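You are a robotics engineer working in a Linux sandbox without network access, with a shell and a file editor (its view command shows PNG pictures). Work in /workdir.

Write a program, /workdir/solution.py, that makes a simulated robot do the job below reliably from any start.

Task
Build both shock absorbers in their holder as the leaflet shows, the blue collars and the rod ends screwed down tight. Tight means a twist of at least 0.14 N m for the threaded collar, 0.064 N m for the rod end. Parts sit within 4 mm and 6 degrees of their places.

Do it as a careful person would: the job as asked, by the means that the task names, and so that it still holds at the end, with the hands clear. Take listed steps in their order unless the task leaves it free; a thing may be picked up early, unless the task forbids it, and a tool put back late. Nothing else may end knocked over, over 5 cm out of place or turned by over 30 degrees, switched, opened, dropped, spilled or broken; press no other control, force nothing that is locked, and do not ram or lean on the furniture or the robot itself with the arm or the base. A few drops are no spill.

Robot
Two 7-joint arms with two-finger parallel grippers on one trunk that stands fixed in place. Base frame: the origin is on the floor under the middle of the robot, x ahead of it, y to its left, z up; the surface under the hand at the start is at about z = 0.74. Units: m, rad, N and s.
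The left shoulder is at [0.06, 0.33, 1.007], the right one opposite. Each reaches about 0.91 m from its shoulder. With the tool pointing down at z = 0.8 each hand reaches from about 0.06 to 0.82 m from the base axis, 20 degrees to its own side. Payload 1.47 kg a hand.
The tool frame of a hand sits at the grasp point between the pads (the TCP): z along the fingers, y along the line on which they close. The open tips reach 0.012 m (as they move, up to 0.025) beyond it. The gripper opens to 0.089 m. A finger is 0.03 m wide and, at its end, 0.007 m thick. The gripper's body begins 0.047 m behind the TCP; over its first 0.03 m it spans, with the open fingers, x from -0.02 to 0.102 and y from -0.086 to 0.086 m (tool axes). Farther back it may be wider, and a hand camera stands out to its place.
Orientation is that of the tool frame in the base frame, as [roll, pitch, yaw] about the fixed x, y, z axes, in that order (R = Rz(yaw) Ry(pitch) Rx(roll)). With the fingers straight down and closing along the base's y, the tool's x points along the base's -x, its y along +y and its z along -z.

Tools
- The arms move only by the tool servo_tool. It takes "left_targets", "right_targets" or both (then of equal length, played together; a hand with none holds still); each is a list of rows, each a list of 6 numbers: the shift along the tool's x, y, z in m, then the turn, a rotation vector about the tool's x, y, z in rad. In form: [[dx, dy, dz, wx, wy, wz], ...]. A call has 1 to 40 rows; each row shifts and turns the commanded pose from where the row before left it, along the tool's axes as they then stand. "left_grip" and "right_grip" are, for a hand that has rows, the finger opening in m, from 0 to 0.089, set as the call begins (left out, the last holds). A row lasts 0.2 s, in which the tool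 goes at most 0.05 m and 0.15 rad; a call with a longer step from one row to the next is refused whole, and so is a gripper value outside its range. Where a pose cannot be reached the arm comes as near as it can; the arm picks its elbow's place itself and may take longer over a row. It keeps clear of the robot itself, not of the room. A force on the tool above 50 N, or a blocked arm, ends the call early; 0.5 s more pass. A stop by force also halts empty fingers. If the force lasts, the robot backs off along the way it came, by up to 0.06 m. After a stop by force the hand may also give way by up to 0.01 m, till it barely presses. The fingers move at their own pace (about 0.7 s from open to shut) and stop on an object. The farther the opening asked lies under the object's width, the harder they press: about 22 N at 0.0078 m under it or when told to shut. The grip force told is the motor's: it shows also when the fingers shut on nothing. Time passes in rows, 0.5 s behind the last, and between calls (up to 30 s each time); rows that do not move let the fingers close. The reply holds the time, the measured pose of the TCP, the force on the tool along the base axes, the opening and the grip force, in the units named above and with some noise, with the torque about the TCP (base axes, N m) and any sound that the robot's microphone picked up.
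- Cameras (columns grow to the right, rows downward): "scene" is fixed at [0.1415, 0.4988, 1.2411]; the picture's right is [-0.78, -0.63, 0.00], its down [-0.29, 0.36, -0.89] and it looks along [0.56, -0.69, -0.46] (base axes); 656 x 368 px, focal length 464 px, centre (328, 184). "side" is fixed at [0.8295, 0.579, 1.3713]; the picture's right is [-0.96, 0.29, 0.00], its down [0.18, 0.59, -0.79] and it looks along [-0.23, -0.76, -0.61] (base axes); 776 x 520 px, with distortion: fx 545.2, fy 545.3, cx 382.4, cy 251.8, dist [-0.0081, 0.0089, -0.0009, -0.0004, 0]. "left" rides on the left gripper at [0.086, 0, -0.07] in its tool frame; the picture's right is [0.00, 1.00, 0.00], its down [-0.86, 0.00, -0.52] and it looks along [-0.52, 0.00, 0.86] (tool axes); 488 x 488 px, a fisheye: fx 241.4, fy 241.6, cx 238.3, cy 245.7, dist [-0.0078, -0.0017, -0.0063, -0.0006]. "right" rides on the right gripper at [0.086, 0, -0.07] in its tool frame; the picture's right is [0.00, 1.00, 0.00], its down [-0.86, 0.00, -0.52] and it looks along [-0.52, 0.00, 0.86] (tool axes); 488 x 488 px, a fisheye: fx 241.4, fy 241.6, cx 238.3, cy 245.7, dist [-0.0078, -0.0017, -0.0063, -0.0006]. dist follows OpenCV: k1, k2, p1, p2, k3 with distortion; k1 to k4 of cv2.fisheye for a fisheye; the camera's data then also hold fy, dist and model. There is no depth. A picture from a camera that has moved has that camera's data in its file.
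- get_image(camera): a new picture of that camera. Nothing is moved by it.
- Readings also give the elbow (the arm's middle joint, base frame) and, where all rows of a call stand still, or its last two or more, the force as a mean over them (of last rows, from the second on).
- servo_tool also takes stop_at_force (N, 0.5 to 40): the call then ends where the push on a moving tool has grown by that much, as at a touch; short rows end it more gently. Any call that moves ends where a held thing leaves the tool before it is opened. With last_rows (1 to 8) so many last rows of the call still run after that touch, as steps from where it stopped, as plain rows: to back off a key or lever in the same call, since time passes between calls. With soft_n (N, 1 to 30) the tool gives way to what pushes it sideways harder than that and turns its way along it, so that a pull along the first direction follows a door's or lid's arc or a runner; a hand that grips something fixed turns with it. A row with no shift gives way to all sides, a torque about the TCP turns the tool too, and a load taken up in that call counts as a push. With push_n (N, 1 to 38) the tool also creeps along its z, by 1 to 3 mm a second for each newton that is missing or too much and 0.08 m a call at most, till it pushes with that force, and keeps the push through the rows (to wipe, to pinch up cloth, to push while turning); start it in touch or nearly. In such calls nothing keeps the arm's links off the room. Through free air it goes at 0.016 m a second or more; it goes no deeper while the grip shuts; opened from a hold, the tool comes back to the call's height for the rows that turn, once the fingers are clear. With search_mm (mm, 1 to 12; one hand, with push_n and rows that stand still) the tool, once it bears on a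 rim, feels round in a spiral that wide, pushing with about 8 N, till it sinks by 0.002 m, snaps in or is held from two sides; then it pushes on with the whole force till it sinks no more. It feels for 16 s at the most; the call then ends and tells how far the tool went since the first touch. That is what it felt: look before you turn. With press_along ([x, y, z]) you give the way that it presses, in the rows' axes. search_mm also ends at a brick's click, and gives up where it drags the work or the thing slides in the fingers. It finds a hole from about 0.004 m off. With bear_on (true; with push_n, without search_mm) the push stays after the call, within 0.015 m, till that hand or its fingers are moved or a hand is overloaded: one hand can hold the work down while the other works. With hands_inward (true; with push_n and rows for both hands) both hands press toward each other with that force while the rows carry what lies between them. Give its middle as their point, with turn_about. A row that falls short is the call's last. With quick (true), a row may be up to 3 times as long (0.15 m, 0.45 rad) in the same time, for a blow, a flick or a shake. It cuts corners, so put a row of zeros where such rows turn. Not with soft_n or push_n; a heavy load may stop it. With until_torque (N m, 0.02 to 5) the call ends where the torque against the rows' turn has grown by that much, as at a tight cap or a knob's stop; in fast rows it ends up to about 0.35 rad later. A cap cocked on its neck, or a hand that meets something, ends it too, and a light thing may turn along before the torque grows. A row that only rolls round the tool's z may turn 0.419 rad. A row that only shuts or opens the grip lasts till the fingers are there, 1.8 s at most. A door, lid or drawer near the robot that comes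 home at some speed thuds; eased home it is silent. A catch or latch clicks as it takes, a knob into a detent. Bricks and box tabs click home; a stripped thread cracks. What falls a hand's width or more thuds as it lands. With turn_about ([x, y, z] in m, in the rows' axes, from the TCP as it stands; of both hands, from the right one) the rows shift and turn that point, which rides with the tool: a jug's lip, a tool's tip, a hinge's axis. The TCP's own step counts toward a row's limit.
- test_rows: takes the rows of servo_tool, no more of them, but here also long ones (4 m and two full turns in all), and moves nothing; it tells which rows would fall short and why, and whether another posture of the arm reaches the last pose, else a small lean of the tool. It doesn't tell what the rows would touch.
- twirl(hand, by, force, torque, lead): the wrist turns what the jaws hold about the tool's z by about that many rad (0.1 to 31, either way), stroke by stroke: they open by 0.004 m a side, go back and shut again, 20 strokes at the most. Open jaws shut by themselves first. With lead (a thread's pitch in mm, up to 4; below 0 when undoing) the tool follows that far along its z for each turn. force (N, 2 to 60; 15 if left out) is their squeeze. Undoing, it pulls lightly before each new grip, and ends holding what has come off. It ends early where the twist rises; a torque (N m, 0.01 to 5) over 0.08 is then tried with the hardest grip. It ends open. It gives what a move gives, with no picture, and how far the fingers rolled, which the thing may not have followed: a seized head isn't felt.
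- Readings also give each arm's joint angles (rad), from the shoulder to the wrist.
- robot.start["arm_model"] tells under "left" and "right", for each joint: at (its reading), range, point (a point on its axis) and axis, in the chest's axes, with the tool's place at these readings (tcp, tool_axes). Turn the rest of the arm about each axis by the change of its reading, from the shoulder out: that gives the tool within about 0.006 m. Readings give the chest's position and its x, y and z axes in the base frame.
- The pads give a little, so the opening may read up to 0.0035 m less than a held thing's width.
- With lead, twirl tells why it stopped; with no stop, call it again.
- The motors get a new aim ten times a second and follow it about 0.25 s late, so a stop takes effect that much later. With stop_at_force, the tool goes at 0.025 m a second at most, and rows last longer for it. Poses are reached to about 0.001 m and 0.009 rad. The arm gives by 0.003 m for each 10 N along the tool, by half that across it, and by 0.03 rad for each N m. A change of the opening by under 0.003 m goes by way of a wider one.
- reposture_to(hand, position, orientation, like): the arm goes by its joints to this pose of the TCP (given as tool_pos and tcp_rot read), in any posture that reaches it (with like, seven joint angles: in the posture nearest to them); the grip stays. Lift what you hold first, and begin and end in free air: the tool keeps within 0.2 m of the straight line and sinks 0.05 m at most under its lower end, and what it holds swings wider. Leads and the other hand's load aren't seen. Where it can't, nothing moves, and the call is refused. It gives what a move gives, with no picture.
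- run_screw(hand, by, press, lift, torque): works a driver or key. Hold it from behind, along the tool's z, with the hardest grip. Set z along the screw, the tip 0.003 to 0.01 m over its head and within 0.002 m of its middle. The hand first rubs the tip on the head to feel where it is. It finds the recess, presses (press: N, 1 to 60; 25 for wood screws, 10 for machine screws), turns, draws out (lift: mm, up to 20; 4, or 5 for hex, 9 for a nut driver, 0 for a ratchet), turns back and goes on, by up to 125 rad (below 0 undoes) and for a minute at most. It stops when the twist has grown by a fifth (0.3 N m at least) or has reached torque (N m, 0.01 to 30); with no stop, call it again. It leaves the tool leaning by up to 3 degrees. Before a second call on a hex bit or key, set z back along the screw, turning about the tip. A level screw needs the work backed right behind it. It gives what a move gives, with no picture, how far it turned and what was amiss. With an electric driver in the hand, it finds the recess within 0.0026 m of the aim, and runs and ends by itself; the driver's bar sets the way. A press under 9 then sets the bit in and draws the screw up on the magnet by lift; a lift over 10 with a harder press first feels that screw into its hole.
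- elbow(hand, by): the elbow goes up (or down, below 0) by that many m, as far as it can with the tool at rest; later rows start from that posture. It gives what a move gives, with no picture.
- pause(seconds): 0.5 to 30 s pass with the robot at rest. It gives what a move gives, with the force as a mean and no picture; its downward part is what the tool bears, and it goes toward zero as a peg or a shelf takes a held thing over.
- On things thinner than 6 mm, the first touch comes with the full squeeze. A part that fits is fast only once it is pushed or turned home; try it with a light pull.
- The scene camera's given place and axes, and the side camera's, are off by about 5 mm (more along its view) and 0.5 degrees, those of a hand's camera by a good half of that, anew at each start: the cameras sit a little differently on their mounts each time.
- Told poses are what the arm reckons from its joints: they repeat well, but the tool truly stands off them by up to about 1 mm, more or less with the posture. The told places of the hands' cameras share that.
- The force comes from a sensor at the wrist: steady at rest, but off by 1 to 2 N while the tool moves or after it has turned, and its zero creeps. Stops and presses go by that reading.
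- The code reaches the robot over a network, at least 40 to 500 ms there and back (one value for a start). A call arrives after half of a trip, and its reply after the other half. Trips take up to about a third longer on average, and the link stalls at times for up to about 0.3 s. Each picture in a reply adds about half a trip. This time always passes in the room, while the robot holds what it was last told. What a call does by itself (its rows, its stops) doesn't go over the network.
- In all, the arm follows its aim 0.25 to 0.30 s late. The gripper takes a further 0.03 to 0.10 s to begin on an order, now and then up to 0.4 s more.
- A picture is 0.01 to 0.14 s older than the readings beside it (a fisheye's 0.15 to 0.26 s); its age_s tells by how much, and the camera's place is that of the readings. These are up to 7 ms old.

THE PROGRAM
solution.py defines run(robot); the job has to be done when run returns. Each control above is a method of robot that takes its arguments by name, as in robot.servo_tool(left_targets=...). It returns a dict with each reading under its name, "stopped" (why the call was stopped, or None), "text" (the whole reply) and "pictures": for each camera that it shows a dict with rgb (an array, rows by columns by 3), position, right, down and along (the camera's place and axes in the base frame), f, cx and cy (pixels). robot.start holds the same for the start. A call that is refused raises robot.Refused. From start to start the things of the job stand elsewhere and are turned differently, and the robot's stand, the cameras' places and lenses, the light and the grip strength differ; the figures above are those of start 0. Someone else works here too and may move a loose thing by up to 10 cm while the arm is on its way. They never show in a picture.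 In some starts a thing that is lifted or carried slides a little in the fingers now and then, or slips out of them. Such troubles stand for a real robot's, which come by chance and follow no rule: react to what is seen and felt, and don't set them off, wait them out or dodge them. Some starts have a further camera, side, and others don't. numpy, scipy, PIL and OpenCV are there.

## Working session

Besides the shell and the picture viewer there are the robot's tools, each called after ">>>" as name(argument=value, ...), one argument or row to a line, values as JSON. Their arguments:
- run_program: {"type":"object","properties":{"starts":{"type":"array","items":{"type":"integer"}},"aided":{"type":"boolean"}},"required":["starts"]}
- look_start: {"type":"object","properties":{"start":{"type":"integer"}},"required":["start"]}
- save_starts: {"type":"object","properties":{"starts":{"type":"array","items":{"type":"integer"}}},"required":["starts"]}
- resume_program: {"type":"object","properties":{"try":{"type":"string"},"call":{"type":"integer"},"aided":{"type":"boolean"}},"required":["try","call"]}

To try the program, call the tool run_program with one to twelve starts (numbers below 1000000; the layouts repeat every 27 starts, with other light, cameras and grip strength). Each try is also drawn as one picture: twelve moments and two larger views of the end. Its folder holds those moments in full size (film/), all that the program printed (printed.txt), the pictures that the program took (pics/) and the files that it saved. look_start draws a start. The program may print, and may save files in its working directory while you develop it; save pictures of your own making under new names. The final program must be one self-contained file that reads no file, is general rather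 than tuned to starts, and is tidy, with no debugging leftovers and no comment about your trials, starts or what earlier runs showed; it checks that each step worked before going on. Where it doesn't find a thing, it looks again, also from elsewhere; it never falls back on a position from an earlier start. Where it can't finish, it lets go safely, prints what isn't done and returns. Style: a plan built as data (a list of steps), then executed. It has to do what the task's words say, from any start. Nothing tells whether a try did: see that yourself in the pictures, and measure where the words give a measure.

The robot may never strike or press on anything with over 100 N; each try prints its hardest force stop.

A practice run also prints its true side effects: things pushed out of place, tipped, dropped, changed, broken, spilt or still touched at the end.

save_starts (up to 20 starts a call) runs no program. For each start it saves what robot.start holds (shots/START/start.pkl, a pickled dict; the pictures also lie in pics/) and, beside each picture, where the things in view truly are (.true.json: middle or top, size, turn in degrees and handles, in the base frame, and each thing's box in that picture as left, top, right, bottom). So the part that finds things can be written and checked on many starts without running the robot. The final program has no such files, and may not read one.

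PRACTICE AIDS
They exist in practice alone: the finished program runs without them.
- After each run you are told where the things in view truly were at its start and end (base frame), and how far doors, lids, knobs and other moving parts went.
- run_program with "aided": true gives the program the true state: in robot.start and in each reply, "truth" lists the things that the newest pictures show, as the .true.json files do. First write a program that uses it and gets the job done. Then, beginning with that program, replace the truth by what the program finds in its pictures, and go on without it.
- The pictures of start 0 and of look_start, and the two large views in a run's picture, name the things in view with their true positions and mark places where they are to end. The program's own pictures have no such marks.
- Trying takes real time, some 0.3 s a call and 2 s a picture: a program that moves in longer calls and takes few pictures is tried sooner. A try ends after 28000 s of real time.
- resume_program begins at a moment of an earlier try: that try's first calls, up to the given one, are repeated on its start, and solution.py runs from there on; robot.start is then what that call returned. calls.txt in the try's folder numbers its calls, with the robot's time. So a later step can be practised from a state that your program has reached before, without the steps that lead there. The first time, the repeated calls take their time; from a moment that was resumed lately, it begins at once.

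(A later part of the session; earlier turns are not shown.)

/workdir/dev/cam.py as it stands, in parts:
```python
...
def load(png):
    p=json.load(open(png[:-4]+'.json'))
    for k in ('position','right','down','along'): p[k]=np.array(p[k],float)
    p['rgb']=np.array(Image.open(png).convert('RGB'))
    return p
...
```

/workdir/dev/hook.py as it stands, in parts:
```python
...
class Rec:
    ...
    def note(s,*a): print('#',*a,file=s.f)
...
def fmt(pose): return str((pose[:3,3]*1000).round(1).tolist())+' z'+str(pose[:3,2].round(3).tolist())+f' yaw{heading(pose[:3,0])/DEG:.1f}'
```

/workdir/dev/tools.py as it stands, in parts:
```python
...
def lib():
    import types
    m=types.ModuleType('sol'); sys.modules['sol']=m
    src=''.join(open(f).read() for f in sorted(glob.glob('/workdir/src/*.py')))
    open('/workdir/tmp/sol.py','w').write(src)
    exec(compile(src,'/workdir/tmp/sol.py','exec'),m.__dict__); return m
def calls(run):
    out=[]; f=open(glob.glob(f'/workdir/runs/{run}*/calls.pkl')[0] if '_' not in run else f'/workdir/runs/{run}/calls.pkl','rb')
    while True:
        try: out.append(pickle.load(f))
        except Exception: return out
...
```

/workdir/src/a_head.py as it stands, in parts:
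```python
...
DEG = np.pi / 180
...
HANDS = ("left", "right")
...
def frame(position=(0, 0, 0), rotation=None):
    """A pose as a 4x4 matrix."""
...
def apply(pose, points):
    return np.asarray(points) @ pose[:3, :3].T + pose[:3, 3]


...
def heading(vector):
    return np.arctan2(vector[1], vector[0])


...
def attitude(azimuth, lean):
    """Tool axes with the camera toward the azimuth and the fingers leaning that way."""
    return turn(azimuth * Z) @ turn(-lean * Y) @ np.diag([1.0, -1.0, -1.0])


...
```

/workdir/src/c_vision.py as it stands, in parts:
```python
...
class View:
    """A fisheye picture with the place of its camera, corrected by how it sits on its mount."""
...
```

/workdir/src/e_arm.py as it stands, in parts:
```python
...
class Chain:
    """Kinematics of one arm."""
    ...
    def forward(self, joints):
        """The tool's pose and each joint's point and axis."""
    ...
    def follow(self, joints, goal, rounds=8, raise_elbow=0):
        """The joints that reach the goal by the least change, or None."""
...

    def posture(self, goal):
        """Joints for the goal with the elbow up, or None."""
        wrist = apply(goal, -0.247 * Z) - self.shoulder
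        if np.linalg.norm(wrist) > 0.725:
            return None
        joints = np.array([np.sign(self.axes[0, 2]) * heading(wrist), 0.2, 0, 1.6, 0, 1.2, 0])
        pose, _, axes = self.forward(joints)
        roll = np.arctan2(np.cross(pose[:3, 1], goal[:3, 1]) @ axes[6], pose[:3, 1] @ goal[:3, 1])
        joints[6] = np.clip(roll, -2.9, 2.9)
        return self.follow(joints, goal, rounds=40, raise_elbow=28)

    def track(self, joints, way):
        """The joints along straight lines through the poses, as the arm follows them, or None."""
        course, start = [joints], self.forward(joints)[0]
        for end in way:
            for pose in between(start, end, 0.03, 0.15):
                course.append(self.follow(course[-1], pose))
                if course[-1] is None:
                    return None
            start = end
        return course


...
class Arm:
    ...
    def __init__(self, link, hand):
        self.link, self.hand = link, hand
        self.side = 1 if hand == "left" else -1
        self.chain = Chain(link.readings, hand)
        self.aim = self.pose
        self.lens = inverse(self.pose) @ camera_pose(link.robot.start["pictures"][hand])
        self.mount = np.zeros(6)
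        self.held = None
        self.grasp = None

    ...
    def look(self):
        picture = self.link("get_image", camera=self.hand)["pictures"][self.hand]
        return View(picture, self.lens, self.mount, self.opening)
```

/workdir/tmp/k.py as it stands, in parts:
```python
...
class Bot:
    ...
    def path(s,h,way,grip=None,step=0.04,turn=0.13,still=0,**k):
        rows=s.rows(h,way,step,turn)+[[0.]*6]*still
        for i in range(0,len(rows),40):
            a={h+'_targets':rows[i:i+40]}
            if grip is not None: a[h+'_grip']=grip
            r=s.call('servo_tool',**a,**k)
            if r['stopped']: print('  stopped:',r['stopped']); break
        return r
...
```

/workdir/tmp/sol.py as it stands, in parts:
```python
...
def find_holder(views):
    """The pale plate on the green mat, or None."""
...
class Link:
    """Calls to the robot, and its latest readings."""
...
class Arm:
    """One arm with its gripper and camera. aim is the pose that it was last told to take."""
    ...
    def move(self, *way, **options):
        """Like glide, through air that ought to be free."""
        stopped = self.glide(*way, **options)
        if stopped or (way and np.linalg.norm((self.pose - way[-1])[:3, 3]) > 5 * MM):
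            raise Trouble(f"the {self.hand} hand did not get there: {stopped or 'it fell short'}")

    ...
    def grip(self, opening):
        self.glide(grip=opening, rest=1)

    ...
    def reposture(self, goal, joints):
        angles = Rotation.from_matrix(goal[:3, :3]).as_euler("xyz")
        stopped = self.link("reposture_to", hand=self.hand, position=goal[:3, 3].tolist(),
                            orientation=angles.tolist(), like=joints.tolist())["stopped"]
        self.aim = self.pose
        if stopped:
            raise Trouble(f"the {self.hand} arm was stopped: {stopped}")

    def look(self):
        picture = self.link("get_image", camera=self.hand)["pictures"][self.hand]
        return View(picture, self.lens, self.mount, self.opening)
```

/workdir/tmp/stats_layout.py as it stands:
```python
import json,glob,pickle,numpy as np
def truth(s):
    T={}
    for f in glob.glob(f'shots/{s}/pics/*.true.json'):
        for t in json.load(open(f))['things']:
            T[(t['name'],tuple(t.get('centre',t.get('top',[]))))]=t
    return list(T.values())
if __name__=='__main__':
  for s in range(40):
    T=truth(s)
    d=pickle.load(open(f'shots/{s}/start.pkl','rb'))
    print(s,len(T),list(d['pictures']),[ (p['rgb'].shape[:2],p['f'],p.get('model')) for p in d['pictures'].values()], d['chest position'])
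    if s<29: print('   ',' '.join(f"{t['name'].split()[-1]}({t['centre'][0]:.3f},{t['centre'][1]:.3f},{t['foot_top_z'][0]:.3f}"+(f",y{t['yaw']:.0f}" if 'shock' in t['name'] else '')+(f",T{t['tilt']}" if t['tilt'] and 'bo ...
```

View /workdir/start0/pics/000_scene.png

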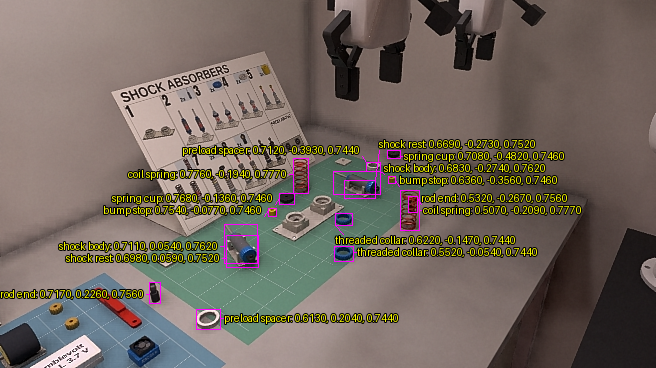

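```bash
cd /workdir; cat dev/e4.py dev/e5.py dev/e6.py; for r in 008 009; do cat runs/${r}_start0/calls.log | cut -c1-200; done; ls runs/008_start0
```

```text
def grasp_pose(kind,az,lean,opening=None):
    R=attitude(az,lean); ahead=min(0.015,0.0012/max(np.tan(lean),1e-6))+(0.003 if kind.height>0.03 and lean>0.1 else 0)
    corner=kind.grip_at*Z-ahead*level(az)
    return frame(corner-R@[-0.015,0,tip_reach(kind.width)],R)
def run(robot):
    r=Rec(robot); link=Link(r); L,R=Arm(link,'left'),Arm(link,'right')
    R.mount=np.load('/workdir/tmp/cal0r.npy')[:6]
    def rep(a,g): a.reposture(g,a.chain.posture(g))
    rep(R,frame([0.42,-0.25,1.0],attitude(0,0)))
    ax=level(-20*DEG); body=frame(np.array([0.711,0.054,0.762])-0.067*ax,np.stack([Z,np.cross(ax,Z),ax],1))
    give=frame([0.015,0,0.0105],attitude(np.pi,90*DEG))
    g=body@give; r.note(fmt(g))
    rep(L,shifted(g,0.1*Z)); L.move(shifted(g,0.05*Z),grip=0.05); L.look()
    L.feel(-0.05*Z,5,0.005); L.grip(0); L.move(shifted(g,0.12*Z)); L.look(); r.truth('body')
    take=grasp_pose(BODY,20*DEG,40*DEG)
    zl,zr=give[:3,2],take[:3,2]; B=np.stack([unit(zl+zr),unit(zr-zl),np.cross(unit(zl+zr),unit(zr-zl))],1)
    ph=-20*DEG; b=np.array([np.sin(ph),0,-np.cos(ph)]); W=np.stack([b,Y,np.cross(b,Y)],1)
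    meet=frame([0.48,0,0.90],W@B.T)
    r.note(L.chain.posture(meet@give),R.chain.posture(meet@take))
    rep(L,meet@give); rep(R,meet@take@frame(-0.10*Z)); R.move(meet@take@frame(-0.045*Z),grip=0.05)
    v=R.look(); r.truth('body'); shape=round_shape(BODY.drums)
    est=L.pose@inverse(give)
    seen,share=fit([v],shape,est,freedom(3*MM*np.eye(3),2*DEG*est[:3,:2].T)); r.note(fmt(est),fmt(seen),share)
    R.move(seen@take@frame(-0.03*Z)); R.feel(0.03*R.aim[:3,2],5,0.005); R.grip(0); R.look(); L.look(); L.grip(0.05); L.move(L.aim@frame(-0.1*Z))
    v=R.look(); r.truth('body')
    rep(L,frame([0.45,0.1,0.95],attitude(-35*DEG,70*DEG)))
    goal=frame([0.6806,-0.1510,0.747]); rep(R,shifted(goal@take,0.09*Z))
    R.move(shifted(goal@take,0.035*Z-0.04*X)); v=R.look(); r.truth('body')
    est=v.tool@inverse(take)
    seen,share=fit([v],shape,est,freedom(2*MM*np.eye(3),2*DEG*est[:3,:2].T)); r.note(fmt(est),fmt(seen),share)
    held=inverse(v.tool)@seen
    R.move(shifted(goal@inverse(held),0.028*Z)); R.bring(held[:3,3],goal[:3,3]+0.028*Z); L.look()
    R.feel(-0.035*Z,6); R.glide(rest=2); L.look(); r.truth('body'); r.note(fmt(R.pose@held))
    R.feel(-0.008*Z,12,0.001); R.glide(rest=2); L.look(); r.truth('body'); r.note(fmt(R.pose@held))
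    R.feel(0.002*Z,25,0.001)
    R.grip(0.045); R.move(shifted(R.aim,0.1*Z-0.03*level(20*DEG))); R.look(); L.look(); r.truth('body')
def run(robot):
    r,link,L,R=boot(robot)
    take=grasp_pose(BODY,20*DEG,40*DEG); shape=round_shape(BODY.drums)
    goal=frame([0.6806,-0.1510,0.747])
    way=[shifted(R.aim,[0.03,-0.1,0.0]),shifted(goal@take,0.09*Z)]
    c=R.chain.track(R.joints,way); r.note(None if c is None else c[-1].round(2), R.chain.posture(way[-1]))
    R.move(*way); r.note(R.joints)
    R.move(shifted(goal@take,0.035*Z-0.04*X)); v=R.look(); r.truth('body')
    est=v.tool@inverse(take)
    seen,share=fit([v],shape,est,freedom(2*MM*np.eye(3),2*DEG*est[:3,:2].T)); r.note(fmt(est),fmt(seen),share)
    held=inverse(v.tool)@seen
    R.move(shifted(goal@inverse(held),0.028*Z)); R.bring(held[:3,3],goal[:3,3]+0.028*Z); L.look(); r.truth('body')
    R.feel(-0.035*Z,6); R.glide(rest=2); L.look(); r.truth('body'); r.note(fmt(R.pose@held))
    R.feel(-0.008*Z,12,0.001); R.glide(rest=2); L.look(); r.truth('body'); r.note(fmt(R.pose@held))
    R.feel(0.002*Z,25,0.001)
    R.grip(0.045); R.move(shifted(R.aim,0.1*Z-0.03*level(20*DEG))); R.look(); L.look(); r.truth('body')
def run(robot):
    r,link,L,R=boot(robot)
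    sh=find_shock(r,R,(0.680,-0.152))
    L.move(frame([0.50,0.22,0.95],attitude(-50*DEG,70*DEG)),grip=0.089)
    held=pick(r,R,COLLAR,(0.552,-0.054),30*DEG,40*DEG)
    def at(z,az):
        g=frame([*sh[:2,3],z])@inverse(held); return swung(g,sh[:3,3],(az-30*DEG)*Z)
    R.move(at(0.89,50*DEG)); L.move(frame([0.62,-0.02,0.83],attitude(-60*DEG,70*DEG))); R.look(); R.move(at(0.836,50*DEG),stride=0.02); R.bring(held[:3,3],np.r_[sh[:2,3],0.836]); R.look(); L.look(); r.truth('collar')
    R.feel(-0.07*Z,3,0.002); R.glide(rest=2); r.note(fmt(R.pose@held)); R.look(); L.look(); r.truth('collar','body')
1 t3.9 repos r  p[420.0,-249.9,1000.1] az-0.1 l0.1 F[0.7,-2.5,-2.9] T[0.35,0.08,-0.03] w88.9/0.1
# [657.9, 73.3, 777.0] z[-0.0, -0.0, -1.0] yaw-20.0
2 t7.8 repos l  p[658.0,73.6,876.8] az-20.0 l0.2 F[-1.0,-1.2,3.3] T[0.2,-0.13,0.0] w88.9/0.1
3 t9.1 servo l n=2 grip=0.05 p[657.7,73.0,827.7] az-20.1 l0.3 F[-1.4,-0.9,3.5] T[0.14,-0.18,0.0] w50.0/0.0
4 get_image camera=left
5 t12.7 servo l n=11 stop_at_force=5 p[658.2,72.9,777.8] az-20.1 l0.3 F[0.0,0.0,0.0] T[-0.02,0.01,0.0] w50.0/0.1
6 t14.2 servo l n=1 grip=0.0 p[658.0,72.8,777.7] az-20.1 l0.3 F[-0.1,-0.3,0.3] T[-0.01,0.0,-0.02] w28.1/21.9
7 t15.9 servo l n=3 p[657.5,73.1,898.4] az-20.1 l0.3 F[0.0,-0.1,-0.6] T[0.01,0.02,-0.01] w28.1/21.6
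8 get_image camera=left
# TRUE shock body [0.71, 0.054, 0.882] -110.0 90 [0.868, 0.896]
# TRUE shock body [0.683, -0.274, 0.762] -94.0 90 [0.748, 0.776]
# [ 0.2121571   0.28943449  0.066508    2.12982028  1.33534502  1.16925363
 -2.24126124] [ 0.1233925   0.16384655  0.06475551  2.13336149  1.24183011  1.26942493
 -2.30006585]
9 t20.3 repos l  p[482.4,8.7,915.3] az-97.1 l65.1 F[1.0,0.3,-1.4] T[-0.05,0.05,-0.11] w28.1/21.5
10 t24.2 repos r  p[500.3,-133.6,1013.7] az101.0 l65.5 F[0.0,-1.1,-1.8] T[0.32,0.04,-0.04] w88.9/0.1
11 t25.5 servo r n=2 grip=0.05 p[491.2,-84.3,989.9] az101.1 l65.0 F[0.2,-1.1,-1.6] T[0.28,0.05,0.0] w50.0/0.0
12 get_image camera=right
# TRUE shock body [0.482, -0.03, 0.959] 172.0 26 [0.892, 1.027]
# TRUE shock body [0.683, -0.274, 0.762] -94.0 90 [0.748, 0.776]
# [479.7, -0.4, 900.0] z[0.034, -0.431, 0.902] yaw80.4 [480.3, -1.6, 899.2] z[0.042, -0.42, 0.906] yaw80.5 0.68
13 t27.1 servo r n=1 p[490.2,-71.8,983.7] az101.1 l64.8 F[0.3,-1.3,-1.9] T[0.32,0.06,-0.01] w50.0/0.0
14 t29.4 servo r n=7 stop_at_force=5 p[485.2,-44.3,971.4] az101.1 l64.8 F[0.0,-0.3,-0.1] T[0.03,-0.02,-0.01] w50.0/0.0
15 t30.9 servo r n=1 grip=0.0 p[485.1,-44.6,971.5] az101.1 l64.8 F[-0.6,-0.3,0.5] T[-0.01,0.03,0.02] w23.8/21.9
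16 get_image camera=right
17 get_image camera=left
18 t33.3 servo l n=1 grip=0.05 p[482.5,8.8,915.9] az-97.0 l65.0 F[1.2,0.3,-0.5] T[-0.09,0.07,-0.15] w49.7/0.0
19 t35.0 servo l n=3 p[497.8,98.4,957.3] az-96.9 l65.4 F[1.4,0.3,-0.6] T[-0.11,0.08,-0.17] w49.7/0.0
20 get_image camera=right
# TRUE shock body [0.483, -0.03, 0.959] 172.0 26 [0.891, 1.027]
# TRUE shock body [0.683, -0.274, 0.762] -94.0 90 [0.748, 0.776]
21 t39.9 repos l  p[450.1,100.4,949.7] az-35.1 l70.1 F[1.2,0.0,-0.2] T[-0.02,0.03,-0.1] w49.7/0.0
22 reposture_to REFUSED it found no way there; nothing moved
1 t41.3 pause r seconds=0.5 p[485.2,-44.7,970.9] az101.0 l64.8 F[0.0,-0.2,0.2] T[-0.03,0.0,-0.01] w23.8/22.1
# [ 0.51  0.32 -0.17  2.08  0.7   0.07 -0.66] [ 0.18294311  0.3073294   0.12152576  2.1207479   0.21413197  0.0190976
 -0.27626544]
2 t45.1 servo r n=14 p[672.5,-153.5,921.9] az20.4 l39.9 F[0.2,-0.5,-1.0] T[0.08,-0.07,0.02] w23.8/22.0
# [ 0.524  0.319 -0.187  2.073  0.702  0.073 -0.672]
3 t46.4 servo r n=2 p[633.3,-153.9,867.4] az20.3 l40.0 F[0.6,-0.2,-1.3] T[0.08,-0.06,0.02] w23.8/21.7
4 get_image camera=right
# TRUE shock body [0.641, -0.151, 0.849] 90.0 1 [0.782, 0.916]
# TRUE shock body [0.683, -0.274, 0.762] -94.0 90 [0.748, 0.776]
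# [643.2, -150.8, 783.7] z[-0.001, 0.007, 1.0] yaw0.2 [642.8, -150.8, 783.7] z[-0.028, -0.007, 1.0] yaw0.2 0.6557377049180327
5 t48.3 servo r n=2 p[675.9,-152.6,859.6] az20.5 l38.1 F[0.6,-0.6,-1.0] T[0.1,-0.02,0.05] w23.8/21.6
6 t49.4 servo r n=1 p[674.7,-152.8,859.3] az20.4 l38.2 F[0.5,-0.9,-1.0] T[0.13,-0.04,0.07] w23.8/21.9
7 get_image camera=left
# TRUE shock body [0.682, -0.15, 0.841] 90.0 1 [0.774, 0.909]
# TRUE shock body [0.683, -0.274, 0.762] -94.0 90 [0.748, 0.776]
8 t55.0 servo r n=24 stop_at_force=6 p[674.0,-153.5,834.5] az20.3 l38.2 F[-0.3,-1.1,0.2] T[-0.09,0.02,-0.03] w23.8/22.1 stopped=stopped in row 21 (right hand): the force on the tool changed by as much
9 t56.3 servo r n=2 p[674.1,-153.5,834.8] az20.4 l38.2 F[-0.8,-1.0,0.2] T[-0.1,0.04,-0.02] w23.8/21.9
10 get_image camera=left
# TRUE shock body [0.681, -0.151, 0.817] 90.0 1 [0.75, 0.885]
# TRUE shock body [0.683, -0.274, 0.762] -94.0 90 [0.748, 0.776]
# [680.0, -151.9, 750.7] z[-0.0, 0.003, 1.0] yaw0.4
11 t59.5 servo r n=9 stop_at_force=12 p[673.7,-153.7,829.9] az20.3 l38.5 F[-3.2,-2.1,5.6] T[-0.09,0.16,0.0] w23.8/22.1
12 t60.8 servo r n=2 p[674.0,-153.7,829.9] az20.4 l38.4 F[-3.1,-2.3,5.2] T[-0.11,0.14,0.0] w23.8/21.8
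13 get_image camera=left
# TRUE shock body [0.681, -0.151, 0.812] 90.0 1 [0.745, 0.88]
# TRUE shock body [0.683, -0.274, 0.762] -94.0 90 [0.748, 0.776]
# [680.1, -152.0, 745.9] z[-0.003, 0.002, 1.0] yaw0.4
14 t62.8 servo r n=3 stop_at_force=25 p[674.1,-153.7,830.0] az20.4 l38.3 F[-1.6,-1.8,2.3] T[-0.08,0.02,-0.02] w23.8/21.9
15 t64.1 servo r n=1 grip=0.045 p[673.4,-152.8,829.0] az20.4 l38.3 F[-0.4,0.2,-0.2] T[-0.01,-0.07,-0.04] w44.6/0.0
16 t65.8 servo r n=3 p[645.2,-163.3,929.4] az20.3 l38.3 F[0.0,0.0,-0.2] T[0.01,-0.04,0.0] w44.6/0.0
17 get_image camera=right
18 get_image camera=left
# TRUE shock body [0.68, -0.152, 0.812] 90.0 0 [0.745, 0.879]
# TRUE shock body [0.683, -0.274, 0.762] -94.0 90 [0.748, 0.776]
calls.log
calls.pkl
calls.txt
film
film.png
pics
printed.txt
solution.py
```

```bash
cd /workdir; cat > tmp/t.py <<'E'
import sys; sys.path.insert(0,'tmp')
from stats_layout import *
for s in range(27):
    T=truth(s)
    print(s,' '.join(f"{t['name'].split()[-1][:3]}({t['centre'][0]*100:.0f},{t['centre'][1]*100:.0f})" for t in sorted(T,key=lambda t:t['name']) if 'rest' not in t['name']))
print(set(t['name'] for s in range(27) for t in truth(s)))
E
./py tmp/t.py
```

```text
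0 sto(75,-8) sto(64,-36) spr(78,-19) spr(51,-21) spa(61,20) spa(71,-39) end(72,23) end(53,-27) bod(71,5) bod(68,-27) cup(77,-14) cup(71,-48) col(55,-5) col(62,-15)
1 sto(61,13) sto(56,-32) spr(57,19) spr(62,-34) spa(71,-2) spa(64,-28) end(76,16) end(72,-13) bod(62,7) bod(67,-19) cup(66,17) cup(50,-6) col(43,-2) col(58,-7)
2 sto(54,-10) sto(80,-37) spr(73,9) spr(53,-36) spa(73,-21) spa(64,-47) end(53,14) end(59,-42) bod(52,1) bod(58,-28) cup(58,11) cup(70,-28) col(53,-15) col(65,-39)
3 sto(50,-1) sto(69,-14) spr(58,20) spr(74,-24) spa(58,-2) spa(53,-28) end(67,24) end(47,-3) bod(68,5) bod(52,-19) cup(75,-19) cup(68,-26) col(73,-3) col(56,-9)
4 sto(65,17) sto(54,-4) spr(44,-5) spr(74,-39) spa(84,22) spa(74,-25) end(64,-7) end(68,-17) bod(65,7) bod(58,-24) cup(44,25) cup(44,-37) col(59,18) col(74,-3)
5 sto(74,-1) sto(62,-30) spr(62,23) spr(55,-5) spa(42,15) spa(67,-42) end(69,24) end(73,-18) bod(62,9) bod(60,-20) con(58,35) cup(67,2) cup(40,-23) col(70,-6) col(87,-35)
6 sto(72,-2) sto(73,-32) spr(73,-17) spr(67,-39) spa(44,-1) spa(71,-10) end(46,11) end(72,-50) bod(61,-1) bod(63,-29) cup(55,-16) cup(47,-22) col(77,17) col(47,-49)
7 sto(80,18) sto(68,-35) spr(48,-12) spr(54,-9) spa(53,-20) spa(72,-7) end(54,7) end(76,-12) bod(68,1) bod(57,-33) cup(70,-17) cup(68,-23) col(54,15) col(75,-49)
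8 sto(70,-9) sto(69,-44) spr(45,-2) spr(52,-50) spa(73,-22) spa(55,-25) end(70,9) end(72,-13) bod(63,1) bod(66,-34) cup(64,11) cup(46,-31) col(46,-16) col(53,-18)
9 sto(82,24) sto(55,-15) spr(51,17) spr(74,-5) spa(71,1) spa(60,-38) end(61,22) end(49,-25) bod(63,9) bod(62,-20) con(58,35) cup(47,-1) cup(49,-14) col(54,-8) col(57,-2)
10 sto(49,7) sto(49,-12) spr(74,-6) spr(72,-47) spa(67,22) spa(45,-29) end(68,13) end(61,-31) bod(62,2) bod(60,-22) cup(49,20) cup(67,-31) col(73,-23) col(57,-16)
11 sto(71,3) sto(77,-16) spr(76,-10) spr(69,-13) spa(73,11) spa(69,-26) end(73,-3) end(78,-26) bod(59,8) bod(59,-23) cup(54,19) cup(45,-16) col(58,30) col(47,-4)
12 sto(53,13) sto(67,-19) spr(63,20) spr(70,0) spa(54,21) spa(66,-27) end(61,24) end(60,-7) bod(51,7) bod(57,-18) cup(54,-12) cup(70,-9) col(66,28) col(59,-36)
13 sto(83,30) sto(61,-34) spr(67,19) spr(57,-38) spa(72,14) spa(73,-4) end(52,18) end(70,-21) bod(53,4) bod(60,-20) cup(61,21) cup(45,-21) col(87,24) col(69,6)
14 sto(84,27) sto(56,-16) spr(64,17) spr(70,2) spa(73,-8) spa(54,-32) end(70,16) end(62,-17) bod(64,8) bod(64,-24) cup(56,-8) cup(66,-39) col(56,15) col(44,-30)
15 sto(65,16) sto(69,-27) spr(69,7) spr(73,-3) whe(56,46) spa(80,22) spa(47,-9) end(56,-6) end(73,-13) bod(55,10) bod(53,-18) cup(75,6) cup(57,-37) col(63,22) col(74,-20)
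16 sto(62,-1) sto(70,-36) spr(70,-18) spr(72,-28) blo(74,-42) spa(45,-23) spa(75,-37) end(71,-14) end(49,-12) bod(72,-3) bod(60,-33) cup(69,13) cup(56,-44) col(69,5) col(51,-52)
17 sto(68,7) sto(54,-14) spr(72,28) spr(68,12) spa(83,28) spa(44,-22) cha(63,66) end(45,7) end(50,-12) bod(56,9) bod(63,-19) cup(57,0) cup(61,-27) col(68,20) col(72,-10)
18 sto(45,3) sto(70,-18) spr(84,29) spr(68,-13) spa(56,29) spa(55,-6) end(63,-6) end(60,-28) bod(64,9) bod(55,-17) cup(54,14) cup(47,-6) col(65,21) col(67,-26)
19 sto(66,24) sto(45,-8) spr(72,-14) spr(46,-31) spa(52,-8) spa(70,-5) end(74,1) end(81,-31) bod(66,6) bod(62,-21) cup(49,26) cup(76,-24) col(58,20) col(44,-18)
20 sto(59,15) sto(56,-38) spr(66,13) spr(51,-37) col(52,40) spa(73,-0) spa(51,-2) end(73,28) end(62,-29) bod(71,6) bod(61,-21) con(58,35) cup(50,23) cup(42,-15) col(52,11) col(73,-24)
21 sto(56,-6) sto(62,-47) spr(57,21) spr(71,-18) spa(46,-2) spa(73,-12) end(64,-12) end(64,-40) bod(63,1) bod(64,-23) cup(50,-12) cup(53,-27) col(74,-2) col(54,-44)
22 sto(61,19) sto(59,-28) spr(76,7) spr(75,1) spa(56,2) spa(68,2) end(46,15) end(71,-11) bod(64,12) bod(69,-19) con(58,35) cup(67,24) cup(44,-29) col(43,1) col(51,-5)
23 sto(65,12) sto(69,-41) spr(75,0) spr(54,-36) spa(64,27) spa(45,-31) end(67,16) end(66,-36) bod(51,-4) bod(59,-23) con(58,35) cup(70,9) cup(75,-18) col(60,15) col(72,-12)
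24 sto(38,18) sto(48,-10) spr(57,18) spr(49,-28) spa(66,18) spa(57,-28) end(81,28) end(75,-11) bod(60,6) bod(67,-19) cup(60,27) cup(55,-3) col(72,-1) col(80,-36)
25 sto(70,28) sto(79,-36) spr(68,-13) spr(55,2) spa(65,23) spa(56,-37) end(56,13) end(69,-27) bod(66,12) bod(53,-18) cup(48,19) cup(51,-28) col(50,-8) col(66,-22)
26 sto(51,0) sto(76,-21) spr(76,12) spr(72,3) spa(62,25) spa(52,-38) end(74,-14) end(69,-40) bod(61,12) bod(63,-23) con(58,35) cup(51,-5) cup(68,-33) col(68,24) col(50,-29)
{'narrow foam wheel', 'spring cup', 'shock rest', 'coil spring', 'threaded collar', 'peg block', 'shock body', 'racing car chassis', 'post collar', 'bump stop', 'preload spacer', 'speed controller', 'rod end'}
```

```bash
cd /workdir; python3 - <<'E'
import re
p='src/e_arm.py'; s=open(p).read()
s=s.replace("        self.mount = np.zeros(6)\n","        self.mount, self.balance = np.zeros(6), np.ones(3)\n")
s=s.replace("View(picture, self.lens, self.mount, self.opening)","View(picture, self.lens, self.mount, self.balance, self.opening)")
open(p,'w').write(s)
E
cat > tmp/t.py <<'E'
from tools import *
import time
S=lib(); globals().update({k:v for k,v in vars(S).items() if not k.startswith('__')})
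st=pickle.load(open('shots/1/start.pkl','rb'))
np.set_printoptions(precision=2,suppress=True,linewidth=150)
for h in HANDS:
    c=Chain(st,h); print(c.low,c.high,c.shoulder)
c=Chain(st,'right')
for p in ([0.63,-0.15,0.80],[0.63,-0.15,0.94],[0.5,-0.3,0.76]):
  for lean in (0,40):
    for az in (-120,-60,0,20,60,120,180):
        t=time.time(); q=c.posture(frame(p,attitude(az*DEG,lean*DEG)))
        if lean or az in (0,180): print(p,lean,az,q,None if q is None else c.forward(q)[1][3],round(time.time()-t,3))
print(c.forward(c.posture(frame([0.63,-0.33,0.8],attitude(0,0))))[1])
for s in range(0,27,3):
    st=pickle.load(open(f'shots/{s}/start.pkl','rb')); print(st['chest position'],st['left_tool_pos'],st['right_tool_pos'],np.array(st['left_joint angles']),np.array(st['right_joint angles']))
E
./py tmp/t.py
```

```text
[-3.05 -2.02 -3.05 -0.05 -3.05 -1.66 -3.05] [3.05 2.06 3.05 3.16 3.05 3.11 3.05] [0.06 0.33 1.01]
[-3.05 -2.02 -3.05 -0.05 -3.05 -1.66 -3.05] [3.05 2.06 3.05 3.16 3.05 3.11 3.05] [ 0.06 -0.33  1.01]
[0.63, -0.15, 0.8] 0 0 [ 0.31  0.62 -0.    1.67  0.    0.85  0.31] [ 0.26 -0.27  1.21] 0.001
[0.63, -0.15, 0.8] 0 180 [ 0.31  0.62 -0.    1.67  0.    0.85 -2.84] [ 0.26 -0.27  1.21] 0.001
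[0.63, -0.15, 0.8] 40 -120 None None 0.008
[0.63, -0.15, 0.8] 40 -60 [ 0.58  0.67 -0.07  1.69 -0.83  0.97  2.12] [ 0.25 -0.21  1.2 ] 0.002
[0.63, -0.15, 0.8] 40 0 [ 0.88  0.59 -0.46  2.23  0.41 -0.26  0.14] [ 0.21 -0.19  1.22] 0.006
[0.63, -0.15, 0.8] 40 20 [ 0.17  0.52  0.15  2.27  0.07 -0.35 -0.15] [ 0.25 -0.29  1.23] 0.002
[0.63, -0.15, 0.8] 40 60 [ 0.16  0.5   0.07  2.    1.32  0.48 -2.  ] [ 0.24 -0.3   1.24] 0.003
[0.63, -0.15, 0.8] 40 120 [ 0.03  0.87  0.07  1.32  0.59  1.33 -2.26] [ 0.32 -0.32  1.16] 0.001
[0.63, -0.15, 0.8] 40 180 None None 0.0
[0.63, -0.15, 0.94] 0 0 [ 0.31  0.45 -0.    1.51  0.    1.18  0.31] [ 0.23 -0.28  1.25] 0.001
[0.63, -0.15, 0.94] 0 180 [ 0.31  0.45 -0.    1.51  0.    1.18 -2.84] [ 0.23 -0.28  1.25] 0.001
[0.63, -0.15, 0.94] 40 -120 None None 0.0
[0.63, -0.15, 0.94] 40 -60 [ 0.6   0.46 -0.07  1.63 -0.73  1.18  1.91] [ 0.21 -0.23  1.25] 0.001
[0.63, -0.15, 0.94] 40 0 [ 0.35  0.17 -0.07  2.17 -0.91  0.21  1.12] [ 0.16 -0.3   1.29] 0.002
[0.63, -0.15, 0.94] 40 20 [ 0.26  0.16  0.07  2.27  0.2   0.02 -0.22] [ 0.15 -0.3   1.29] 0.001
[0.63, -0.15, 0.94] 40 60 [ 0.12  0.22  0.08  2.02  0.94  0.62 -1.57] [ 0.17 -0.31  1.28] 0.002
[0.63, -0.15, 0.94] 40 120 [ 0.02  0.71  0.07  1.21  0.57  1.57 -2.12] [ 0.29 -0.32  1.2 ] 0.001
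[0.63, -0.15, 0.94] 40 180 None None 0.0
[0.5, -0.3, 0.76] 0 0 [ 0.07  0.29 -0.    2.36 -0.    0.49  0.07] [ 0.19 -0.32  1.27] 0.001
[0.5, -0.3, 0.76] 0 180 None None 0.008
[0.5, -0.3, 0.76] 40 -120 [ 0.33  0.62 -0.04  1.86 -0.46  1.24  2.66] [ 0.26 -0.26  1.22] 0.001
[0.5, -0.3, 0.76] 40 -60 [ 0.37  0.33 -0.07  2.38 -1.27  0.69  2.47] [ 0.2  -0.28  1.27] 0.002
[0.5, -0.3, 0.76] 40 0 [ 0.13  0.45 -0.    2.77  0.12 -0.78  0.02] [ 0.23 -0.31  1.25] 0.002
[0.5, -0.3, 0.76] 40 20 [ 0.13  0.25 -0.07  2.48  2.51  0.33 -2.74] [ 0.18 -0.32  1.28] 0.003
[0.5, -0.3, 0.76] 40 60 [-0.21  0.31  0.08  2.43  1.42  0.62 -2.47] [ 0.2  -0.35  1.27] 0.002
[0.5, -0.3, 0.76] 40 120 [-0.22  0.58  0.05  1.93  0.53  1.17 -2.62] [ 0.26 -0.37  1.22] 0.001
[0.5, -0.3, 0.76] 40 180 None None 0.008
[[ 0.06 -0.33  1.01]
 [ 0.06 -0.33  1.01]
 [ 0.21 -0.33  1.26]
 [ 0.26 -0.33  1.23]
 [ 0.55 -0.33  1.05]
 [ 0.55 -0.33  1.05]
 [ 0.63 -0.33  0.95]]
[0.0001, 0.0001, 1.007] [0.4625, 0.0119, 1.0885] [0.4735, -0.3516, 1.0513] [ 0.43  0.13  0.26  1.54 -0.03  1.48 -2.45] [-1.05 -0.36  0.85  2.02  0.28  1.37  2.85]
[-0.0001, -0.0, 1.0071] [0.4549, 0.0866, 1.0401] [0.4166, -0.293, 1.0314] [ 0.5  -0.05  0.05  1.89  0.    1.3  -2.59] [-0.83 -0.59  0.73  2.24  0.39  1.38  2.87]
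[-0.0001, -0.0001, 1.0072] [0.4626, 0.0196, 1.091] [0.3603, -0.2909, 1.085] [ 0.46  0.11  0.21  1.55 -0.02  1.48 -2.47] [ 0.9  -0.72 -0.51  2.22 -0.33  1.57 -2.64]
[0.0001, -0.0, 1.0071] [0.4939, 0.2025, 0.9925] [0.4506, -0.2905, 1.0331] [ 1.84 -0.53 -1.33  2.02 -0.53  1.3  -2.44] [ 0.44 -0.3  -0.29  2.15 -0.09  1.29 -2.96]
[-0.0001, -0.0001, 1.007] [0.4405, 0.1427, 1.0392] [0.4053, -0.2233, 1.0441] [ 0.7  -0.19 -0.23  2.03 -0.04  1.29 -2.65] [ 0.35 -0.4  -0.04  2.21 -0.02  1.33 -2.83]
[0.0, 0.0002, 1.0069] [0.3908, 0.5554, 1.0662] [0.428, -0.3191, 1.0656] [-0.67 -0.27  0.06  2.03  0.02  1.38  2.53] [-1.11 -0.65  0.83  2.1   0.47  1.52  2.72]
[0.0001, 0.0001, 1.007] [0.437, 0.1529, 0.9931] [0.4277, -0.1775, 1.0578] [ 0.69 -0.2  -0.23  2.17 -0.05  1.16 -2.66] [ 0.81 -0.3  -0.36  2.06 -0.1   1.36 -2.65]
[-0.0, -0.0, 1.0069] [0.3827, 0.0819, 1.0636] [0.3912, -0.2476, 1.093] [ 0.74 -0.25 -0.07  2.02 -0.02  1.36 -2.47] [ 0.82 -0.52 -0.42  2.11 -0.2   1.51 -2.68]
[-0.0001, 0.0002, 1.0069] [0.4529, 0.0938, 1.0401] [0.432, -0.3137, 1.0098] [ 0.5  -0.07  0.04  1.91  0.    1.3  -2.6 ] [-1.15 -0.69  0.93  2.24  0.54  1.39  2.69]
```

```bash
cd /workdir; python3 - <<'E'
p='src/e_arm.py'; s=open(p).read()
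old=s[s.index("    def posture(self, goal):"):s.index("    def track(self")]
new='''    def posture(self, goal):
        """Joints for the goal with the elbow up and the wrist well bent, or None."""
        wrist = apply(goal, -0.247 * Z) - self.shoulder
        if not 0.25 < np.linalg.norm(wrist) < 0.725:
            return None
        joints = np.array([np.sign(self.axes[0, 2]) * heading(wrist), 0.2, 0, 1.6, 0, 1.2, 0])
        pose, _, axes = self.forward(joints)
        roll = np.arctan2(np.cross(pose[:3, 1], goal[:3, 1]) @ axes[6], pose[:3, 1] @ goal[:3, 1])
        joints[6] = np.clip(roll, -2.9, 2.9)
        joints = self.follow(joints, goal, rounds=40, raise_elbow=28)
        if joints is None or not 0.7 < joints[3] < 2.7 or joints[5] < 0.3 or abs(joints[4]) > 1.9:
            return None
        return joints if abs(joints[6]) < 2.85 else None

'''
s=s.replace(old,new)
open(p,'w').write(s)
E
cat > tmp/t.py <<'E'
from tools import *
import time
S=lib(); globals().update({k:v for k,v in vars(S).items() if not k.startswith('__')})
st=pickle.load(open('shots/1/start.pkl','rb'))
np.set_printoptions(precision=2,suppress=True,linewidth=150)
ST=[(-0.17,0.22,0.92,-70,20),(0.0,0.25,0.92,40,25),(0.10,0.22,0.93,0,35),(0.05,0.08,0.90,-30,28),(-0.03,0.04,0.86,-110,20),(-0.08,0.03,0.86,50,15),(-0.15,0.06,0.90,-75,40)]
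for h,side in(('left',1),('right',-1)):
    c=Chain(st,h)
    print('park',c.posture(frame([0.36,0.36*side,1.0],attitude(0,0))),'first',c.posture(frame([0.52,0.15*side,1.0],attitude(0,25*DEG))))
    for H in ((0.63,-0.06),(0.68,-0.11),(0.63,-0.17)):
        print(h,H,[None if (q:=c.posture(frame([H[0]+a,H[1]+b*side,z],attitude(az*side*DEG,l*DEG)))) is None else (round(q[3],1),round(q[5],1)) for a,b,z,az,l in ST])
        for so in (1,-1):
          for lean in (40,0):
            print('   socket',so,lean,''.join('#' if all(c.posture(frame([H[0],H[1]+0.042*so,z],attitude(az*DEG,lean*DEG))) is not None for z in ((0.80,0.93) if lean else (0.9,0.95))) else '.' if az else '0' for az in range(-180,181,10)))
E
./py tmp/t.py | sed 's/np.float64//g'
```

```text
park [-0.1  -0.61  0.    2.49  0.    1.26 -0.1 ] first [ 0.44 -0.2  -0.01  2.3  -0.29  0.66  0.62]
left (0.63, -0.06) [((2.5), (0.7)), ((1.9), (0.8)), ((1.8), (0.3)), ((1.7), (0.4)), ((1.5), (1.0)), ((1.6), (1.0)), ((2.3), (0.5))]
   socket 1 40 ......######......#######............
   socket 1 0 ################################...##
   socket -1 40 .......#####......#####..............
   socket -1 0 ..................0..................
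left (0.68, -0.11) [((2.2), (0.7)), ((1.6), (0.9)), ((1.4), (0.5)), ((1.3), (0.6)), ((0.9), (1.2)), ((1.1), (1.2)), ((2.0), (0.5))]
   socket 1 40 ........#####.....#####..............
   socket 1 0 ..................0..................
   socket -1 40 .........###.....###.................
   socket -1 0 ..................0..................
left (0.63, -0.17) [((2.3), (0.6)), ((1.6), (0.9)), ((1.6), (0.5)), ((1.4), (0.5)), ((1.1), (1.1)), ((1.0), (1.3)), ((2.1), (0.3))]
   socket 1 40 .......#####.....#####...............
   socket 1 0 ..................0..................
   socket -1 40 .........###....####.................
   socket -1 0 ..................0..................
park [-0.1  -0.61 -0.    2.49 -0.    1.26 -0.1 ] first [ 0.44 -0.2  -0.01  2.3  -0.29  0.66  0.62]
right (0.63, -0.06) [((2.5), (0.8)), ((2.0), (0.7)), None, ((1.9), (0.4)), ((1.7), (1.0)), ((1.9), (0.8)), ((2.4), (0.7))]
   socket 1 40 ...........#######0.....########.....
   socket 1 0 ##...################################
   socket -1 40 .........#########0.....########.....
   socket -1 0 #...#################################
right (0.68, -0.11) [((2.3), (0.9)), ((1.9), (0.7)), ((1.7), (0.3)), ((1.7), (0.5)), ((1.5), (1.1)), ((1.9), (0.8)), ((2.3), (0.8))]
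   socket 1 40 ...........#######0.....######.......
   socket 1 0 #...#################################
   socket -1 40 ..........#######.0....#######.......
   socket -1 0 ....################################.
right (0.63, -0.17) [((2.4), (1.0)), ((2.1), (0.6)), None, ((2.0), (0.4)), ((1.8), (1.0)), ((2.1), (0.7)), ((2.5), (0.9))]
   socket 1 40 .........#########0....#########.....
   socket 1 0 #...#################################
   socket -1 40 .......##########.0....#########.....
   socket -1 0 ...#################################.
```

```bash
cd /workdir; cat > tmp/t.py <<'E'
from tools import *
S=lib(); globals().update({k:v for k,v in vars(S).items() if not k.startswith('__')})
np.set_printoptions(precision=2,suppress=True,linewidth=150)
C=calls('018')
for n,k,r in C[1:9]+C[-8:]:
    if 'clock' in r:
        Rm=Rotation.from_euler('xyz',r['right_tcp_rot']).as_matrix()
        print(r['clock'],round(np.degrees(np.arctan2(Rm[0,1],-Rm[1,1]))),r['right_gripper_width'],np.array(r['right_joint angles']),r['right_wrist_force'],r['right_wrist_torque'],{a:(len(b) if a.endswith('targets') else b) for a,b in k.items()})
st=pickle.load(open('shots/1/start.pkl','rb'))
c=Chain(st,'left')
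for H in ((0.63,-0.06),(0.68,-0.11),(0.63,-0.17)):
    P=lambda az: frame(np.array([H[0],H[1]+0.042,0.772])-attitude(az*DEG,40*DEG)@[-0.015,0,0.0247],attitude(az*DEG,40*DEG))
    q=c.posture(P(-100)); print(H,q)
    for i in range(12):
        co=c.track(q,[P(a) for a in range(-95,-9,5)]); e=co[-1]; sp=np.abs(np.diff(co,axis=0)).max()
        q=c.track(e,[P(a) for a in range(-15,-101,-5)])[-1]
        if i in(0,11): print(e,q,sp)
E
./py tmp/t.py | cut -c1-230
```

```text
174.7 5 0.0349 [ 0.68  0.67 -0.22  1.88  1.42 -0.15 -1.02] [-0.5, -0.8, 1.0] [-0.05, 0.01, 0.01] {'seconds': 0.5}
177.8 5 0.0349 [ 0.66  0.67 -0.2   1.87  1.43 -0.16 -1.04] [0.0, 0.0, 0.1] [0.03, -0.02, 0.01] {'left_targets': 6}
181.1 -5 0.0349 [ 1.08  0.82 -0.69  1.92  1.22  0.02 -0.43] [0.2, -0.3, 0.3] [-0.03, -0.08, 0.03] {'right_targets': 9, 'turn_about': [-0.015275758506747339, -5.81604262644142e-05, 0.025619286083112508], 'until_torque': 0.2}
182.9 -5 0.0349 [ 1.08  0.82 -0.69  1.92  1.22  0.02 -0.43] [-0.4, -0.1, -0.2] [-0.03, -0.06, 0.03] {'seconds': 1}
187.0 -14 0.0349 [ 1.28  0.99 -0.94  1.91  1.1   0.19 -0.01] [-1.2, 0.8, 0.4] [0.01, 0.09, 0.04] {'right_targets': 9, 'turn_about': [-0.015275758506747117, -5.8160426264386444e-05, 0.025619286083112508], 'until_torque': 0.2}
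188.8 -14 0.0349 [ 1.28  0.99 -0.94  1.91  1.1   0.19 -0.02] [-1.9, 1.8, 0.2] [0.06, 0.11, 0.03] {'seconds': 1}
212.6 -39 0.0349 [ 1.4   1.3  -1.24  1.74  0.88  0.63  0.73] [-2.8, 1.0, 0.0] [0.01, 0.1, 0.02] {'right_targets': 1, 'turn_about': [-0.015275758506747006, -5.8160426264386444e-05, 0.02561928608311262]}
214.4 -39 0.0349 [ 1.4   1.3  -1.24  1.74  0.88  0.63  0.73] [-3.0, 0.8, 0.1] [0.04, 0.09, 0.03] {'seconds': 1}
215.5 -40 0.0349 [ 1.4   1.31 -1.24  1.73  0.87  0.65  0.76] [-2.8, 1.3, 0.1] [0.02, 0.1, 0.02] {'right_targets': 1, 'turn_about': [-0.015275758506747117, -5.816042626433093e-05, 0.02561928608311262]}
217.4 -40 0.0349 [ 1.4   1.31 -1.24  1.73  0.87  0.65  0.76] [-2.7, 1.3, 0.1] [0.03, 0.1, 0.03] {'seconds': 1}
221.2 -55 0.0349 [ 1.34  1.41 -1.33  1.54  0.8   0.93  1.06] [-2.8, 1.8, 0.3] [0.04, 0.1, 0.02] {'right_targets': 12, 'turn_about': [-0.015275758506747117, -5.816042626427542e-05, 0.02561928608311262]}
223.0 -55 0.0349 [ 1.34  1.41 -1.33  1.54  0.8   0.92  1.06] [-2.8, 1.8, 0.4] [0.04, 0.1, 0.02] {'seconds': 1}
(0.63, -0.06) [ 0.3   0.82  0.09  1.46  0.83  0.91 -1.93]Traceback (most recent call last):
  File "/workdir/tmp/t.py", line 15, in <module>
    co=c.track(q,[P(a) for a in range(-95,-9,5)]); e=co[-1]; sp=np.abs(np.diff(co,axis=0)).max()
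                                                     ~~^^^^
TypeError: 'NoneType' object is not subscriptable
```

```bash
cd /workdir; cat > src/f_bench.py <<'E'
# ---------------------------------------------------------------- what stands where

WALL_Y = -0.44
LEAFLET_X, LEAFLET_HALF, LEAFLET_LEAN = 0.145, 0.235, 30 * DEG

E
cat > src/g_job.py <<'E'
# ---------------------------------------------------------------- the job

SURVEY = [(-0.17, 0.22, 0.18, -70, 20), (0.0, 0.25, 0.18, 40, 25), (0.10, 0.22, 0.19, 0, 28),
          (0.05, 0.08, 0.16, -30, 25), (-0.03, 0.04, 0.13, -110, 20), (-0.08, 0.03, 0.13, 50, 15),
          (-0.15, 0.06, 0.16, -80, 38)]

E
cat > dev/common.py <<'E'

def rep(a,g): a.reposture(g,a.chain.posture(g))
E
cat > dev/e8.py <<'E'
def run(robot):
    r=Rec(robot); link=Link(r); L,R=Arm(link,'left'),Arm(link,'right')
    park=lambda a: frame([0.38,0.36*a.side,1.02],attitude(0,0))
    rep(L,park(L))
    first=frame([0.52,-0.15,1.0],attitude(0,25*DEG)); rep(R,first); R.grip(0)
    v=R.look(); holder=find_holder([v]); r.note(fmt(holder))
    for A in (R,L):
        for i,(a,b,z,az,l) in enumerate(SURVEY):
            g=holder@frame([a,b*A.side,z],attitude(az*A.side*DEG,l*DEG)); q=A.chain.posture(g)
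            if q is None: r.note('skip'); continue
            c=A.chain.track(A.joints,[g])
            if A is L and i==0: L.grip(0)
            if c is None or np.abs(c[-1]-q).max()>0.4: A.reposture(g,q)
            else: A.move(g)
            r.note(A.joints,None if c is None else c[-1].round(2),q.round(2)); A.look()
        rep(A,park(A))
E
./mk dev/e8.py
```

```text
(no output)
```

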